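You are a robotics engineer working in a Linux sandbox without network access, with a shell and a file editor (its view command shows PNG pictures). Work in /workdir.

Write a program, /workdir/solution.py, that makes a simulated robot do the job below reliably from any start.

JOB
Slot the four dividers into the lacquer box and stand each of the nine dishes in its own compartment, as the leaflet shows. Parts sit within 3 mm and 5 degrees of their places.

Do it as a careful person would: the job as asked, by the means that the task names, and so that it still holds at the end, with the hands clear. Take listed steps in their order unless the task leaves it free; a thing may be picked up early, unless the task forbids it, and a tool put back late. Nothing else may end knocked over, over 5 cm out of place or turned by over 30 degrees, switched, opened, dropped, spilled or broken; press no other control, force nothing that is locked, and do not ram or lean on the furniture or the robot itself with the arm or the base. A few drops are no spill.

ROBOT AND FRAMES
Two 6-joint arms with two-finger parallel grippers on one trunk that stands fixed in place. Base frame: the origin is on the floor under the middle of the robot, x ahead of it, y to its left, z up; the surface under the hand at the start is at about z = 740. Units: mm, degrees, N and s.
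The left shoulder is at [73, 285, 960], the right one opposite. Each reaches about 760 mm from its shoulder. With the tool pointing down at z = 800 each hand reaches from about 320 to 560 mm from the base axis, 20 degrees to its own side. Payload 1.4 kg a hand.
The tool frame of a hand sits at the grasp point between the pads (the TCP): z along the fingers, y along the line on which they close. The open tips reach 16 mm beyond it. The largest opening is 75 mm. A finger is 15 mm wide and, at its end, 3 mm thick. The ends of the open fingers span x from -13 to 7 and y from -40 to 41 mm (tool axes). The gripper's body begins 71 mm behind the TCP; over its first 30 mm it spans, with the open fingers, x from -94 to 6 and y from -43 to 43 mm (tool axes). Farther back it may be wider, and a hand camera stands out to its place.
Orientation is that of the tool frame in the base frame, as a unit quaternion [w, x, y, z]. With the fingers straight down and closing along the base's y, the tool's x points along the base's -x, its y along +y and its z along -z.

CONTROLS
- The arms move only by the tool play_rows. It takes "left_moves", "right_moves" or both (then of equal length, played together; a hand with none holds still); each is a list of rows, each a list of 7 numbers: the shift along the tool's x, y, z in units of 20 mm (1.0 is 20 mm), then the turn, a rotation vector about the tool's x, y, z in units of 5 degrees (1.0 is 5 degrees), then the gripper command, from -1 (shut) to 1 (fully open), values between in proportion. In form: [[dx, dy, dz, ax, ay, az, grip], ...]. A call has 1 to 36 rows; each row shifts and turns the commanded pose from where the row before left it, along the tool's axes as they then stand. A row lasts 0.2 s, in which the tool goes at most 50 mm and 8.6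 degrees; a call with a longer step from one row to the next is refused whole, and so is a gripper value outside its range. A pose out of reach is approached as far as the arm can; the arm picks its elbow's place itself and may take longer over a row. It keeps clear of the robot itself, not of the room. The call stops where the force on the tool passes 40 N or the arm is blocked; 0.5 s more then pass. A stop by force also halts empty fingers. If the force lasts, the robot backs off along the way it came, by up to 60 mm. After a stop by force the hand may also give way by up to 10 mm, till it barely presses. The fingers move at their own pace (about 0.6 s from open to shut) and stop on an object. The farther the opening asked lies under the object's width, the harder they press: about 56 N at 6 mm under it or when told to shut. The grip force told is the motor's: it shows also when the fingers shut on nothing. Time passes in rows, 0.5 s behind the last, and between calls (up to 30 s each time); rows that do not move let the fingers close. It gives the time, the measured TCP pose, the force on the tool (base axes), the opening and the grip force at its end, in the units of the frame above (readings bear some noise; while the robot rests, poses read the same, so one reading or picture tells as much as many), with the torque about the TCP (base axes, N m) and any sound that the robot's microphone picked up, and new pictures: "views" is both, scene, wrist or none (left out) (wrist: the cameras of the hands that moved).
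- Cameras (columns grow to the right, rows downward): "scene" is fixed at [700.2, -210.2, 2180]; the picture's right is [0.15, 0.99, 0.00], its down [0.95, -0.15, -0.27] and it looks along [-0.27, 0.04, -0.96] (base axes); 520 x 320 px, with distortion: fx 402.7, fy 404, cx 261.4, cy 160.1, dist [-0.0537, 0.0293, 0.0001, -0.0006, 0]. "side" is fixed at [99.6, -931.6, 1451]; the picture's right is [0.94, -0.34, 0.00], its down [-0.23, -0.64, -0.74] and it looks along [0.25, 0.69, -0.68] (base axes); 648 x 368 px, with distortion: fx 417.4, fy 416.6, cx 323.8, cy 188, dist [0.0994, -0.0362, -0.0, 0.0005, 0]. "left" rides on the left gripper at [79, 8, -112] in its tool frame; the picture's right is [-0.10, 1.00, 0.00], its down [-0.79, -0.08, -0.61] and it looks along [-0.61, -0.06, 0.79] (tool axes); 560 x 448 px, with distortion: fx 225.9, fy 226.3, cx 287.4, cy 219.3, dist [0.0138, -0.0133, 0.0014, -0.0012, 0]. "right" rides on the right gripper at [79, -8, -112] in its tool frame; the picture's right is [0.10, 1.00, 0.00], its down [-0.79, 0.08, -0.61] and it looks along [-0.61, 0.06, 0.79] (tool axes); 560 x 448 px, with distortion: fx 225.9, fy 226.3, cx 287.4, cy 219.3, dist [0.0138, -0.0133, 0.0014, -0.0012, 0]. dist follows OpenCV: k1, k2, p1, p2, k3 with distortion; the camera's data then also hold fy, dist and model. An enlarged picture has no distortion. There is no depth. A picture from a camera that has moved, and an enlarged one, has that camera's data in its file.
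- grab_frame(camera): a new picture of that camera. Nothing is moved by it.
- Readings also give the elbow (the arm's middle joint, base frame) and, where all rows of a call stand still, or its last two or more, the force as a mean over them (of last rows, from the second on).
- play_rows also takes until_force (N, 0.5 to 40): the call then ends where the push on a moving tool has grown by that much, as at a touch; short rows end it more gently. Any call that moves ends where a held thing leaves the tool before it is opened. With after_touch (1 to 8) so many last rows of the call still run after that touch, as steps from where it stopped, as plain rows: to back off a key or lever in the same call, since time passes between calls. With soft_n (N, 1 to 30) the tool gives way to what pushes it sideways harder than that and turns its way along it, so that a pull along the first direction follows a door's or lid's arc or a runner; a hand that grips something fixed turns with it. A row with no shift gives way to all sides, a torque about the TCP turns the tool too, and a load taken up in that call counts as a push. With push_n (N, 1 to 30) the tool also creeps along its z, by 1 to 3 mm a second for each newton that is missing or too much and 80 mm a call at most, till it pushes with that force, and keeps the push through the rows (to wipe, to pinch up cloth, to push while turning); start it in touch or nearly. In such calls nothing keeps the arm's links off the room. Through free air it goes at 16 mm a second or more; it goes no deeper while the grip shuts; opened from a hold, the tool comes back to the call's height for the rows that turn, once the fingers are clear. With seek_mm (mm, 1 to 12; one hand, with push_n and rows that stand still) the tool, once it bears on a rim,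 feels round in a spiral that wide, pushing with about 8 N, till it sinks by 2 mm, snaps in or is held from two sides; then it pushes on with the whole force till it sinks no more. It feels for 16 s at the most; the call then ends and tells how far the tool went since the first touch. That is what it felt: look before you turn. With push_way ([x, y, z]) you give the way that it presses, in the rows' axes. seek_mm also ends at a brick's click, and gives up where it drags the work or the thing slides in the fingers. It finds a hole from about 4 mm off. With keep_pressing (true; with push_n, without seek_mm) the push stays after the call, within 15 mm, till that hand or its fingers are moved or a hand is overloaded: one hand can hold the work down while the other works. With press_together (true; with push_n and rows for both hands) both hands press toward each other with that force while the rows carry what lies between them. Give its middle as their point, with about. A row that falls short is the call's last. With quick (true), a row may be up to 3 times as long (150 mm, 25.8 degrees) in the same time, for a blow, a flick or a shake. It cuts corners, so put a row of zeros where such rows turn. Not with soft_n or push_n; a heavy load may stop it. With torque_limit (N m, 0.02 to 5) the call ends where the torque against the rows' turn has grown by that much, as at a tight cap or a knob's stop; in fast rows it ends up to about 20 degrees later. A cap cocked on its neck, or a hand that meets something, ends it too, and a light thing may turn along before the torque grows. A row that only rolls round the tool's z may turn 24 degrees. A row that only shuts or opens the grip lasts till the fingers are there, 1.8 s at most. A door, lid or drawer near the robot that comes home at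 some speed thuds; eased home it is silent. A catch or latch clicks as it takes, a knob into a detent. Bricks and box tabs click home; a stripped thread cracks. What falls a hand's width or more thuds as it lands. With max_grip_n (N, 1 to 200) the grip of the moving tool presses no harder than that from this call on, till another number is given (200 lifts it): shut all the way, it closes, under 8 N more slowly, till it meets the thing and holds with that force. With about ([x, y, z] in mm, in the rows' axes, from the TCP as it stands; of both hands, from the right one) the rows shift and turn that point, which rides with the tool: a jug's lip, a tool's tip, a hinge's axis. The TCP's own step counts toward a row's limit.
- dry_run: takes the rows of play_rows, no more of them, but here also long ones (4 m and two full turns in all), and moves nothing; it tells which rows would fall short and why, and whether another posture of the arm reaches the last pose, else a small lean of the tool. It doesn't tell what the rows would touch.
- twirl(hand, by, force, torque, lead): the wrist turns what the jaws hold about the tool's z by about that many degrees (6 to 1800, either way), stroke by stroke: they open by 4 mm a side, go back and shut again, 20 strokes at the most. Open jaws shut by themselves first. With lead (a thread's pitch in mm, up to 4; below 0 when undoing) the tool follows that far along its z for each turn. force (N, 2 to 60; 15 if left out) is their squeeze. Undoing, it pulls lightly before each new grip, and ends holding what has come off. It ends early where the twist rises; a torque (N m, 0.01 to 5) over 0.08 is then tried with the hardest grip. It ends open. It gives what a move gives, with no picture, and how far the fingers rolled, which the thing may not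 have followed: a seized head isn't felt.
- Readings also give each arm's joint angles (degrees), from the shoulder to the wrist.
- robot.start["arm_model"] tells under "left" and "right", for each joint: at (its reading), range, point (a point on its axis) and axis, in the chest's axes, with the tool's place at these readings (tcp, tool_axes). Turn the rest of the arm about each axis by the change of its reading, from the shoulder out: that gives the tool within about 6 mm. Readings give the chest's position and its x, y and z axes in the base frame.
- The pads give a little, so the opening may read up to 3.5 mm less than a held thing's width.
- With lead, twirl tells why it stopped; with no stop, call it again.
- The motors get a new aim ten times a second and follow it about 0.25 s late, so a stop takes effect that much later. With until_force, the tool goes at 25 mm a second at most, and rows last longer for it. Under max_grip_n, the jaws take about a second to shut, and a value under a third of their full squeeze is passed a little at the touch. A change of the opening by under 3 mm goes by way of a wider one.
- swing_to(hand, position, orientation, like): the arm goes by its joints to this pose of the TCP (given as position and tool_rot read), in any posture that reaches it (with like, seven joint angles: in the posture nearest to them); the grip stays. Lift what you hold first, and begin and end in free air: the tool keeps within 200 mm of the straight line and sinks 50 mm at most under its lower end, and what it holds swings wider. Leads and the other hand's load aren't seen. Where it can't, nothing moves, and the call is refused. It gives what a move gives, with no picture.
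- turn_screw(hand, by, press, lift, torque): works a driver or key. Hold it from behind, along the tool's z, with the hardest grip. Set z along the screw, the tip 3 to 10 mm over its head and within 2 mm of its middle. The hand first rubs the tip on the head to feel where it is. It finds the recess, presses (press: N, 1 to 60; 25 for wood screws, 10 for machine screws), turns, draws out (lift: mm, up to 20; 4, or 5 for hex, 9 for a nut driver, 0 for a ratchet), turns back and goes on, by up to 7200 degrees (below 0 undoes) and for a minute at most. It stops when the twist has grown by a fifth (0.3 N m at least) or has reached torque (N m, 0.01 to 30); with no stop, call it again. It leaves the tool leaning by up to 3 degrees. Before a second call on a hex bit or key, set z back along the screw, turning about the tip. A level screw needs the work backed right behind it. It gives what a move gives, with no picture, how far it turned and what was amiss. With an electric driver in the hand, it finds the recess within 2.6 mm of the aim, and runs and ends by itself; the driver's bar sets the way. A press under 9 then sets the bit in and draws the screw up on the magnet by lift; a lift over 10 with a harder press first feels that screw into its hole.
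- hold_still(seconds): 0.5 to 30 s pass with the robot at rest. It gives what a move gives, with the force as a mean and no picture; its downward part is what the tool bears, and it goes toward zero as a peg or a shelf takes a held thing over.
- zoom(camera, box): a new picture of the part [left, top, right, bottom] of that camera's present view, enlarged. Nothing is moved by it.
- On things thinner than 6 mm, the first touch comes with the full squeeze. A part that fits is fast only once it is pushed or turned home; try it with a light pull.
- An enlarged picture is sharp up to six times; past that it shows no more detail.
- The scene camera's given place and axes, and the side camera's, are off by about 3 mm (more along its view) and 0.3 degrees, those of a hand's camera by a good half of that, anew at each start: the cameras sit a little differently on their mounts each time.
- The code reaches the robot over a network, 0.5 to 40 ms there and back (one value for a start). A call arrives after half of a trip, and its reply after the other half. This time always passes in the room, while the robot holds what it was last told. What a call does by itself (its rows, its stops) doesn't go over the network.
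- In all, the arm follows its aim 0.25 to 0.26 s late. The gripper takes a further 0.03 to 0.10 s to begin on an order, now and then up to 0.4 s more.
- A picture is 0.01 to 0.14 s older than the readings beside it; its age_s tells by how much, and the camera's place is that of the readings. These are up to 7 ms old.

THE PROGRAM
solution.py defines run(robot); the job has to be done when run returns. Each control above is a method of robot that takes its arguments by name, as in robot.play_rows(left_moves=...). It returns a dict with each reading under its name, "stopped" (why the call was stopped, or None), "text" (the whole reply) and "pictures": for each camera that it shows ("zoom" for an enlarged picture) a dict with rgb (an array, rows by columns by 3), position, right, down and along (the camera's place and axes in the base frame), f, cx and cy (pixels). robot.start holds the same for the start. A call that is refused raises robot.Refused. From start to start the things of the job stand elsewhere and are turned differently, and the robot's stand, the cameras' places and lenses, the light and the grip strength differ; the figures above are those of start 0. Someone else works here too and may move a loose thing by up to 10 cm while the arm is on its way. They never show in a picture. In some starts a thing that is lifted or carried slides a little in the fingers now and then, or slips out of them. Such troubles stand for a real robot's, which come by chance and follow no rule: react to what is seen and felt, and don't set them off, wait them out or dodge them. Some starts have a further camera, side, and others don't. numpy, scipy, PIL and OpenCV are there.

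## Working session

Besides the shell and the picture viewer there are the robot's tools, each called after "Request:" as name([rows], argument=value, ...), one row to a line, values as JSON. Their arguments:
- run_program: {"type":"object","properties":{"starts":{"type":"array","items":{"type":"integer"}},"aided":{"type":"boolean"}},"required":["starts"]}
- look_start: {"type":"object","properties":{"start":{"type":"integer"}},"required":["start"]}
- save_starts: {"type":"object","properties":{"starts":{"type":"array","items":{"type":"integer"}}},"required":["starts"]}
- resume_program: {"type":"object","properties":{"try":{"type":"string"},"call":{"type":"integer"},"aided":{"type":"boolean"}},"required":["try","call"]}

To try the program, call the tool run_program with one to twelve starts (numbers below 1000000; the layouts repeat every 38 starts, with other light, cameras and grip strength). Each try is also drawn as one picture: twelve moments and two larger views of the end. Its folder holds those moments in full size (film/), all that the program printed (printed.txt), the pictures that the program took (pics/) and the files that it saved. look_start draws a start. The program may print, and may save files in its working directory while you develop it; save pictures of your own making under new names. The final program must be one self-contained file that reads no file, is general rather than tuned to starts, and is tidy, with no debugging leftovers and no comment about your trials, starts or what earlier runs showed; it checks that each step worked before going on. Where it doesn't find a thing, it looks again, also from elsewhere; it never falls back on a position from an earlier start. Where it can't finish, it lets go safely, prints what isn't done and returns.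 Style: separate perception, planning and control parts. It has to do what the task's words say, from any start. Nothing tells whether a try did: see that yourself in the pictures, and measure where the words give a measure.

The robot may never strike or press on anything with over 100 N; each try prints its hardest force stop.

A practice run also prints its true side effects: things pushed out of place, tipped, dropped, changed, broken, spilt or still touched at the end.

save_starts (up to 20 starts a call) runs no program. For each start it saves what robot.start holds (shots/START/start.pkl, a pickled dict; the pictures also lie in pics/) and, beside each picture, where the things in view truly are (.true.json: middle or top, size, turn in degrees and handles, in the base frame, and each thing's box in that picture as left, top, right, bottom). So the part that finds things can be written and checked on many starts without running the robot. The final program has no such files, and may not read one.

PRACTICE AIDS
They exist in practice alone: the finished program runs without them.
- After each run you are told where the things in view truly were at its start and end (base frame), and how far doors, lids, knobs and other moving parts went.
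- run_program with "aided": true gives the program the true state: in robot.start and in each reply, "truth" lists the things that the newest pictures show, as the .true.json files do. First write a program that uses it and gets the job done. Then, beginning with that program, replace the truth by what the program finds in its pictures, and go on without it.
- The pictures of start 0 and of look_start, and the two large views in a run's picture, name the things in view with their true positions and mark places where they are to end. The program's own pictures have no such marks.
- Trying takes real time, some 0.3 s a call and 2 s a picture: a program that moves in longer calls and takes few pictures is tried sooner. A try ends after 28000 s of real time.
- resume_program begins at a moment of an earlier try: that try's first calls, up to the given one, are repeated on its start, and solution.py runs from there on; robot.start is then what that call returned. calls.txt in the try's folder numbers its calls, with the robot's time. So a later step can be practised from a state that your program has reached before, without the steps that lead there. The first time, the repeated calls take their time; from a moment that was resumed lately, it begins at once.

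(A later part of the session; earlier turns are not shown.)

```bash
cd /workdir; ls; wc -l src/*.py; cat src/p0_base.py src/p1_edges.py src/p2_shapes.py
```

```text
dev
pics
runs
shots
solution.py
src
start0
  148 src/p0_base.py
  162 src/p1_edges.py
  110 src/p2_shapes.py
  191 src/p3_survey.py
  266 src/p4_plan.py
  160 src/p5_arm.py
  263 src/p6_job.py
 1300 total
"""Fill the New Year box: four dividers into their slots, then nine dishes into their compartments.

The fixed camera gives the layout of the table. The hand cameras give the true pose of the hand, the box and
the held part, by fitting the known shapes to edges in the picture, and every fine move is closed over them.
Lengths are in mm, angles in degrees, poses are 4 x 4 matrices.
"""
import itertools
from dataclasses import dataclass, field
from functools import partial

import cv2
import numpy as np
from scipy.optimize import least_squares
from scipy.sparse.csgraph import dijkstra
from scipy.spatial.transform import Rotation

# ======================================================================================================
# The parts, the robot and plain geometry
# ======================================================================================================

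TABLE_Z, TRAY_Z, TRAY_RIM_Z = 740.0, 744.0, 753.0
WORK_AREA = ((60, -800), (980, 720))

# The box's frame lies in the middle of its underside, with x toward the back row.
BOX_OUTER, BOX_INNER, BOX_LINER = 122.55, 119.2, 115.7
BOX_TOP, BOX_FLOOR = 30.0, 4.0
SLOT_AT, SLOT_HALF = 39.5, 2.8

# A divider's frame lies in the middle of its lower edge, with x along it.
BAR_HALF, BAR_SIDE, BAR_TOP = 118.5, 2.5, 23.0
NOTCH_MOUTH = 4.9
BAR_CLIP = ((78, -7, 0), (100, 7, 9))       # the tray holds each end in such a clip

# A dish's frame lies in the middle of its foot.
DISH_RADIUS, DISH_LIP, DISH_RIM, DISH_TOP = 25.5, 1.4, 37.5, 40.0

# The leaflet's frame lies in the middle of its lower edge, with x toward its back.
LEAFLET_HALF, LEAFLET_LENGTH, LEAFLET_LEAN = 210.0, 297.0, 27.0

# The arm: first axis, shoulder offset, upper arm, forearm (with its crank), wrist link and wrist centre to TCP.
ARM_ROOT = {"left": np.array([60.0, 300.0, 960.0]), "right": np.array([60.0, -300.0, 960.0])}
SHOULDER, UPPER_ARM, FOREARM, CRANK, WRIST = 20.0, 264.0, 252.24, 13.76, 74.0
WRIST_TO_TCP = np.array([44.0, 0.0, 166.33])
JOINT_MIN = np.array([-148.0, -88.0, CRANK, -88.0, -88.0, -118.0])
JOINT_MAX = np.array([148.0, 118.0, 175.0, 88.0, 88.0, 118.0])
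TOOL_DOWN = np.diag([-1.0, 1.0, -1.0])
FULL_OPENING = 75.0
ARM_PLATE = ((-65, -420, 833), (165, 420, 893))

# A finger in sections, from its tip up: z, least x and thickness. Its edge toward the camera is straight.
FINGER = np.array([[16, -6, 3], [0, -22, 6], [-20, -45, 12], [-45, -95, 21], [-57, -95, 24]], float)
FINGER_FRONT = 6.5

X, Y, Z = np.eye(3)
inv = np.linalg.inv


def turn(vector):
    """Rotation matrices from rotation vectors."""
    return Rotation.from_rotvec(np.array(vector, float), degrees=True).as_matrix()


def turn_of(matrix):
    """The rotation vector of a rotation or a pose."""
    return Rotation.from_matrix(np.array(matrix[..., :3, :3])).as_rotvec(degrees=True)


def pose(position=(0, 0, 0), rotation=np.eye(3)):
    position = np.asarray(position, float)
    result = np.zeros(np.broadcast_shapes(position.shape[:-1], rotation.shape[:-2]) + (4, 4))
    result[..., :3, :3], result[..., :3, 3], result[..., 3, 3] = rotation, position, 1.0
    return result


def level_pose(position, yaw):
    return pose(position, turn(Z * yaw))


def nudge(step):
    """The pose for a small shift and turn, given as six numbers."""
    return pose(step[:3], turn(step[3:6]))


def raised(frame, height):
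    return pose(Z * height) @ frame


def apply(frame, points):
    return np.asarray(points, float) @ frame[:3, :3].T + frame[:3, 3]


def wrap(angle, period=360.0):
    return (angle + period / 2) % period - period / 2


def yaw_of(frame):
    return np.degrees(np.arctan2(frame[..., 1, 0], frame[..., 0, 0]))


def tilt_of(frame):
    return np.degrees(np.arccos(np.clip(frame[2, 2], -1, 1)))


def unit(vectors):
    return vectors / (np.linalg.norm(vectors, axis=-1, keepdims=True) + 1e-12)


def circle(count):
    angles = np.arange(count) * 2 * np.pi / count
    return np.stack([np.cos(angles), np.sin(angles), 0 * angles], -1)


def forward(side, joints):
    """The tool's pose for the joints: swing, shoulder, elbow, wrist pitch, wrist side, roll."""
    swing, shoulder, elbow, pitch, sideways, roll = joints
    links = np.radians([shoulder, shoulder + elbow - CRANK, shoulder + elbow + pitch])
    lengths = np.array([UPPER_ARM, FOREARM, WRIST])
    plane, nod, tip, spin = turn([Z * swing, Y * (shoulder + elbow + pitch - 180), X * sideways, Z * roll])
    wrist = ARM_ROOT[side] + plane @ [SHOULDER + lengths @ np.sin(links), 0, lengths @ np.cos(links)]
    rotation = plane @ nod @ tip @ spin @ TOOL_DOWN
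    return pose(wrist + rotation @ WRIST_TO_TCP, rotation)


def inverse(side, tool):
    """The joints for one or many tool poses; NaN where the arm is too short."""
    wrist = tool[..., :3, 3] - tool[..., :3, :3] @ WRIST_TO_TCP - ARM_ROOT[side]
    swing = np.arctan2(wrist[..., 1], wrist[..., 0])
    hand = turn(-np.degrees(swing)[..., None] * Z) @ tool[..., :3, :3] @ TOOL_DOWN
    nod = np.arctan2(hand[..., 0, 2], hand[..., 2, 2])
    sideways = -np.arcsin(np.clip(hand[..., 1, 2], -1, 1))
    roll = np.arctan2(hand[..., 1, 0], hand[..., 1, 1])
    out = np.hypot(wrist[..., 0], wrist[..., 1]) - SHOULDER + WRIST * np.sin(nod)
    up = wrist[..., 2] + WRIST * np.cos(nod)
    cosine = (out ** 2 + up ** 2 - UPPER_ARM ** 2 - FOREARM ** 2) / (2 * UPPER_ARM * FOREARM)
    bend = np.arccos(np.where(np.abs(cosine) <= 1, cosine, np.nan))
    shoulder = np.arctan2(out, up) - np.arctan2(FOREARM * np.sin(bend), UPPER_ARM + FOREARM * np.cos(bend))
    elbow = bend + np.radians(CRANK)
    return np.degrees(np.stack([swing, shoulder, elbow, nod - shoulder - elbow + np.pi, sideways, roll], -1))


def twist(start, end):
    """The shift and the turn, in base axes, that lead from one pose to another."""
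    return np.concatenate([end[:3, 3] - start[:3, 3], turn_of(end[:3, :3] @ start[:3, :3].T)])


def joint_jacobian(place, joints):
    here = place(joints)
    return np.stack([twist(here, place(joints + 0.01 * axis)) for axis in np.eye(6)], 1) / 0.01
# ======================================================================================================
# Perception: pictures, and shapes fitted to their edges
# ======================================================================================================

class View:
    """A picture with its camera. The pose is the given one until a better one is put in its place."""

    def __init__(self, picture):
        self.rgb = picture["rgb"].astype(np.float32)
        self.smooth = cv2.GaussianBlur(self.rgb, (0, 0), 0.7)
        self.size = np.array(self.rgb.shape[1::-1])
        left, _, right = np.linalg.svd(np.column_stack([picture["right"], picture["down"], picture["along"]]))
        self.pose = pose(picture["position"], left @ right)
        self.focal = np.array([picture["f"], picture.get("fy", picture["f"])])
        self.centre = np.array([picture["cx"], picture["cy"]])
        self.distortion = np.asarray(picture.get("dist", np.zeros(5)), float)
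        self.hidden = np.zeros(self.rgb.shape[:2], np.uint8)

    def project(self, points):
        local = (np.asarray(points, float) - self.pose[:3, 3]) @ self.pose[:3, :3]
        x, y = np.moveaxis(local[..., :2] / np.maximum(local[..., 2:], 0.5), -1, 0)
        k1, k2, p1, p2, k3 = self.distortion
        r2 = x * x + y * y
        gain = 1 + r2 * (k1 + r2 * (k2 + r2 * k3))
        bent = np.stack([x * gain + 2 * p1 * x * y + p2 * (r2 + 2 * x * x),
                         y * gain + 2 * p2 * x * y + p1 * (r2 + 2 * y * y)], -1)
        return np.where((r2 < 3)[..., None], bent, np.stack([x, y], -1)) * self.focal + self.centre

    def on_plane(self, pixels, height):
        """Where the rays through these pixels meet a level plane."""
        flat = (np.asarray(pixels, float).reshape(-1, 1, 2) - self.centre) / self.focal
        flat = cv2.undistortPoints(flat, np.eye(3), self.distortion).reshape(-1, 2)
        rays = np.column_stack([flat, np.ones(len(flat))]) @ self.pose[:3, :3].T
        return self.pose[:3, 3] + rays * ((height - self.pose[2, 3]) / rays[:, 2:])

    def shows(self, pixels, hidden=None):
        inside = ((pixels >= 2) & (pixels <= self.size - 3)).all(-1)
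        column, row = np.moveaxis(np.clip(np.rint(pixels), 0, self.size - 1).astype(int), -1, 0)
        return inside & ((self.hidden if hidden is None else hidden)[row, column] == 0)

    def colours(self, pixels, image=None):
        return cv2.remap(self.smooth if image is None else image, pixels.astype(np.float32), None,
                         cv2.INTER_LINEAR, borderMode=cv2.BORDER_REPLICATE)

    def pixels_per_mm(self, point):
        return self.focal[0] / max((point - self.pose[:3, 3]) @ self.pose[:3, 2], 60.0)

    def covered(self, solids, margin=3):
        """The hidden part of the picture, with these convex solids added to it."""
        mask = self.hidden.copy()
        for corners in solids:
            ahead = corners[(corners - self.pose[:3, 3]) @ self.pose[:3, 2] > 8]
            if len(ahead) > 2:
                outline = cv2.convexHull(np.rint(self.project(ahead)).astype(np.int32))
                cv2.fillConvexPoly(mask, outline, 1)
                cv2.polylines(mask, [outline], True, 1, 2 * margin)
        return mask


# An edge sample is four vectors: its place, the edge's direction, the side toward which the colour measure
# grows, and that measure as weights on red, green and blue. ANY_CHANGE takes every change of colour.
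REDNESS, BLUENESS, WOODINESS = np.array([1.0, -1.0, 0.0]), np.array([-0.6, 0.0, 1.0]), np.array([0.7, 0.0, -0.7])
LIGHTNESS, GLOW, ANY_CHANGE = np.array([0.0, 1.0, 0.0]), np.array([1.0, 0.0, 0.0]), np.zeros(3)


def edge_samples(places, along, toward, measure):
    return np.stack(np.broadcast_arrays(np.asarray(places, float), along, toward, measure), 1)


def edge_line(start, end, toward, measure, spacing=3.0):
    start, end = np.array(start, float), np.array(end, float)
    count = max(2, int(round(np.linalg.norm(end - start) / spacing)) + 1)
    return edge_samples(np.linspace(start, end, count), unit(end - start), toward, measure)


def moved_edges(frame, edges):
    result = edges.copy()
    result[:, :3] = edges[:, :3] @ frame[:3, :3].T
    result[:, 0] += frame[:3, 3]
    return result


@dataclass
class Fit:
    pose: np.ndarray
    share: float        # of the edge samples in view, the part that lies on an edge of the picture
    count: int          # edge samples in view

    def holds(self, share, count=20):
        return self.share >= share and self.count >= count


def edge_candidates(view, pixels, normals, measures, reach, hidden, keep=5):
    """Offsets along each normal at which the picture has an edge of the right kind, and a weight for each."""
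    steps = np.arange(-np.ceil(reach) - 1.5, np.ceil(reach) + 1.6, 0.5)
    across = pixels[:, None] + steps[:, None] * normals[:, None]
    beside = normals[:, None, ::-1] * [1, -1]
    profile = sum(view.colours(across + k * beside) for k in (-1, 0, 1)) / 3
    slope = profile[:, 4:] - profile[:, :-4]
    strength = np.where(measures.any(1)[:, None], np.einsum("nsc,nc->ns", slope, measures),
                        0.7 * np.linalg.norm(slope, axis=2))
    before, here, after = strength[:, :-2], strength[:, 1:-1], strength[:, 2:]
    peaks = np.where((here >= before) & (here > after) & view.shows(across[:, 3:-3], hidden), here, 0)
    offsets = steps[3:-3] + 0.25 * (before - after) / np.minimum(before - 2 * here + after, -1e-6) * (peaks > 0)
    best = np.argsort(-peaks, axis=1)[:, :keep]
    peaks = np.maximum(np.take_along_axis(peaks, best, 1) - 3, 0)
    return np.take_along_axis(offsets, best, 1), peaks / (peaks + 8)


def anneal(starts, jacobian, offsets, weights, so_far, widths):
    """Pull each start onto the candidates by soft assignment; give the best step and each sample's support.

    Steps are in units of the guess's uncertainty, so the prior on the whole step is a unit normal.
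    """
    steps = starts
    trust = min(1.0, 80 / len(jacobian))
    pairs = (jacobian[:, :, None] * jacobian[:, None]).reshape(len(jacobian), -1)
    for width in widths:
        near = weights * np.exp(-0.5 * ((offsets - (steps @ jacobian.T)[..., None]) / width) ** 2)
        near *= trust / width ** 2 / (near.sum(-1, keepdims=True) + 0.15)
        normal = (near.sum(-1) @ pairs).reshape(-1, 6, 6) + np.eye(6)
        steps = np.linalg.solve(normal, ((near * offsets).sum(-1) @ jacobian - so_far)[..., None])[..., 0]
    support = (weights * np.exp(-0.5 * ((offsets - (steps @ jacobian.T)[..., None]) / (1.5 * widths[-1])) ** 2)).max(-1)
    best = np.argmax(2 * trust * support.sum(1) - 0.5 * ((steps + so_far) ** 2).sum(1))
    return steps[best], support[best]


def fit_shape(view, outline, guess, doubt, pivot=None, hidden=None):
    """Move a shape from its guessed pose onto the picture's edges.

    outline(eye) gives the shape's edge samples as seen from eye, both in the shape's frame. doubt tells how far
    the guess may be off, as a shift and a turn along the axes of pivot (the shape's own frame by default).
    """
    pivot = guess if pivot is None else pivot
    doubt, rest = np.asarray(doubt, float), inv(pivot) @ guess
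    scatter = np.random.default_rng(0).normal(size=(48, 6)) * np.linspace(0, 1.6, 48)[:, None] ** 0.5
    state, result = np.zeros(6), Fit(guess, 0.0, 0)

    def placed(amounts):
        return pivot @ nudge(amounts * doubt) @ rest

    for spread in (1.0, 0.2, 0.0):
        frame = placed(state)
        edges = outline(apply(inv(frame), view.pose[:3, 3]))
        edges = edges[view.shows(view.project(apply(frame, edges[:, 0])), hidden)]
        if len(edges) < 6:
            return Fit(guess, 0.0, len(edges))
        places, along, toward, measures = edges.transpose(1, 0, 2)
        pixels = view.project(apply(frame, places))
        normals = unit(view.project(apply(frame, places + 0.1 * along)) - pixels)[:, ::-1] * [1, -1]
        normals *= np.sign(((view.project(apply(frame, places + 0.1 * toward)) - pixels) * normals).sum(1))[:, None]
        jacobian = np.stack([((view.project(apply(placed(state + 0.01 * axis), places)) - pixels) * normals).sum(1)
                             for axis in np.eye(6)], 1) / 0.01
        unsure = spread * np.percentile(np.linalg.norm(jacobian, axis=1), 90)
        offsets, weights = edge_candidates(view, pixels, normals, measures, min(3 + 3 * unsure, 70), hidden)
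        widths = np.geomspace(1 + 0.6 * unsure, 0.6 + 0.06 * unsure, 8 if spread else 4)
        step, support = anneal(scatter[:48 if spread else 1] * spread, jacobian, offsets, weights, state, widths)
        state = state + step
        result = Fit(placed(state), float(np.mean(support > 0.2)), len(edges))
    return result


BAR_CONTRAST = {("plain", "tray"): WOODINESS, ("plain", "box"): LIGHTNESS,
                ("black", "tray"): -BLUENESS, ("black", "box"): -REDNESS}


def box_outline(eye, filled=()):
    """The rim and the slots, and the top edges of the dividers that are in; filled lists (kind, pose)."""
    edges = []
    pieces = ((-113, -SLOT_AT - 7), (-SLOT_AT + 7, SLOT_AT - 7), (SLOT_AT + 7, 113))
    for quarter in range(4):
        wall = level_pose((0, 0, 0), 90 * quarter)
        lines = [edge_line((BOX_OUTER, -119, BOX_TOP), (BOX_OUTER, 119, BOX_TOP), X, LIGHTNESS, 4)
                 ] if eye @ wall[:3, 0] < BOX_OUTER else []
        lines += [edge_line((BOX_INNER, a, BOX_TOP), (BOX_INNER, b, BOX_TOP), -X, REDNESS, 4) for a, b in pieces]
        for slot in (-SLOT_AT, SLOT_AT):
            mouth = apply(wall, (BOX_LINER, slot, 0))
            free = all(abs(apply(inv(frame), mouth)[1]) > 5 for _, frame in filled)
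            if free and BOX_LINER - eye @ wall[:3, 0] > 0.2 * eye[2]:
                lines += [edge_line((BOX_LINER, slot + side * SLOT_HALF, 10), (BOX_LINER, slot + side * SLOT_HALF, 25),
                                    side * Y, GLOW) for side in (-1, 1)]
        edges.append(moved_edges(wall, np.concatenate(lines)))
    for kind, frame in filled:
        across = apply(inv(frame), eye)[1]
        for side in (-1, 1):
            if kind == "plain" or side * across < BAR_SIDE:
                toward, measure = (-side * Y, LIGHTNESS) if kind == "plain" else (side * Y, REDNESS)
                edges += [moved_edges(frame, edge_line((a, side * BAR_SIDE, BAR_TOP), (b, side * BAR_SIDE, BAR_TOP),
                                                       toward, measure, 4)) for a, b in pieces]
    return np.concatenate(edges)


def bar_outline(eye, kind, ground):
    """A divider's silhouette against the tray or the box, and the bright top face of a plain one."""
    contrast = BAR_CONTRAST[kind, ground]
    half, middle = np.array([BAR_HALF, BAR_SIDE, BAR_TOP / 2]), Z * BAR_TOP / 2
    edges = []
    for first, second in itertools.combinations((X, -X, Y, -Y, -Z, Z), 2):
        along = np.cross(first, second)
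        seen = [(eye - middle) @ face > half @ np.abs(face) for face in (first, second)]
        crease = all(seen) and kind == "plain" and second[2] > 0
        if along.any() and (seen[0] != seen[1] or crease):
            centre, reach = middle + half * (first + second), (half - 0.8) * along
            edges.append(edge_line(centre - reach, centre + reach, -first if seen[1] else -second,
                                   LIGHTNESS if crease else contrast, 0.7 if along[1] else 2.5))
    edges = np.concatenate(edges)
    in_notch = (np.abs(np.abs(edges[:, 0, 0]) - SLOT_AT) < NOTCH_MOUTH) & ((edges[:, 0, 2] > 1) == (kind == "plain"))
    return edges[~in_notch]


def bar_ends_there(view, bar, kind, ground):
    """Whether the divider's colour stops at its near end. Its long edges fit as well when it lies farther along."""
    inside = np.linspace((3 - BAR_HALF, 0, BAR_TOP), (8 - BAR_HALF, 0, BAR_TOP), 5)
    end_face_shows = apply(inv(bar), view.pose[:3, 3])[0] < -BAR_HALF
    beyond = inside - 11 * X - Z * BAR_TOP * end_face_shows
    on, off = np.median(view.colours(view.project(apply(bar, np.stack([inside, beyond])))), 1)
    return (on - off) @ BAR_CONTRAST[kind, ground] > 12


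def dish_outline(eye):
    """Both edges of a dish's rounded lip, and the flanks of its wall."""
    outward = circle(60)
    along = np.cross(Z, outward)
    crest = outward * (DISH_RADIUS - DISH_LIP) + Z * (DISH_RIM - DISH_LIP)
    across = unit(np.cross(along, crest - eye))
    edges = [edge_samples(crest + DISH_LIP * normal, along, normal, ANY_CHANGE) for normal in (across, -across)]
    distance, bearing = np.hypot(*eye[:2]), np.degrees(np.arctan2(eye[1], eye[0]))
    if distance > DISH_RADIUS + 0.3 * eye[2]:
        for side in (-1, 1):
            flank = turn(Z * (bearing + side * np.degrees(np.arccos(DISH_RADIUS / distance)))) @ X * DISH_RADIUS
            edges.append(edge_line(0.98 * flank + Z * 12, flank + Z * (DISH_RIM - 4), flank, ANY_CHANGE))
    return np.concatenate(edges)


def leaflet_outline(eye):
    up = turn(Y * LEAFLET_LEAN) @ Z * LEAFLET_LENGTH
    sides = [edge_line(side * LEAFLET_HALF, side * LEAFLET_HALF + up, -side, Z, 6) for side in (Y, -Y)]
    return np.concatenate(sides + [edge_line(-Y * LEAFLET_HALF, Y * LEAFLET_HALF, unit(up), Z, 6)])


def cuboid(low, high):
    return np.array([[x, y, z] for x in (low[0], high[0]) for y in (low[1], high[1]) for z in (low[2], high[2])], float)


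BAR_HULL = cuboid((-BAR_HALF, -BAR_SIDE, 0), (BAR_HALF, BAR_SIDE, BAR_TOP))
DISH_HULL = np.concatenate([circle(16) * DISH_RADIUS + Z * height for height in (2, DISH_RIM)])


def finger_sections(opening, side):
    """The corners of each section of one finger, in the tool's frame."""
    return np.array([[(x, side * (opening / 2 + y), z) for x in (back, FINGER_FRONT) for y in (0, thickness)]
                     for z, back, thickness in FINGER])


def gripper_solids(tool, opening):
    solids = [cuboid((-95, -45, -100), (8, 45, -55))]
    for side in (-1, 1):
        sections = finger_sections(opening, side)
        solids += [np.concatenate(pair) for pair in zip(sections, sections[1:])]
    return [apply(tool, solid) for solid in solids]


def finger_outline(eye, opening):
    """The fingers' silhouette as the hand's own camera sees it, in the tool's frame."""
    inner = [(-9, 0.56, 13), (-16, 0.61, 6), (-24.3, 1.17, -2), (-33.5, 2.13, -10), (-45, 3.32, -20)]
    outer = [(FINGER_FRONT, y, z) for y, z in
             ((2.8, 13), (4.13, 6), (5.61, -2), (6.9, -10), (10.52, -20), (14.81, -30), (18.9, -40))]
    chains = [(np.array(chain) + Y * opening / 2) * (1, side, 1) for side in (-1, 1) for chain in (inner, outer)]
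    return np.concatenate([edge_samples(np.linspace(a, b, 5, endpoint=False), unit(b - a), Y, ANY_CHANGE)
                           for chain in chains for a, b in zip(chain, chain[1:])])
```

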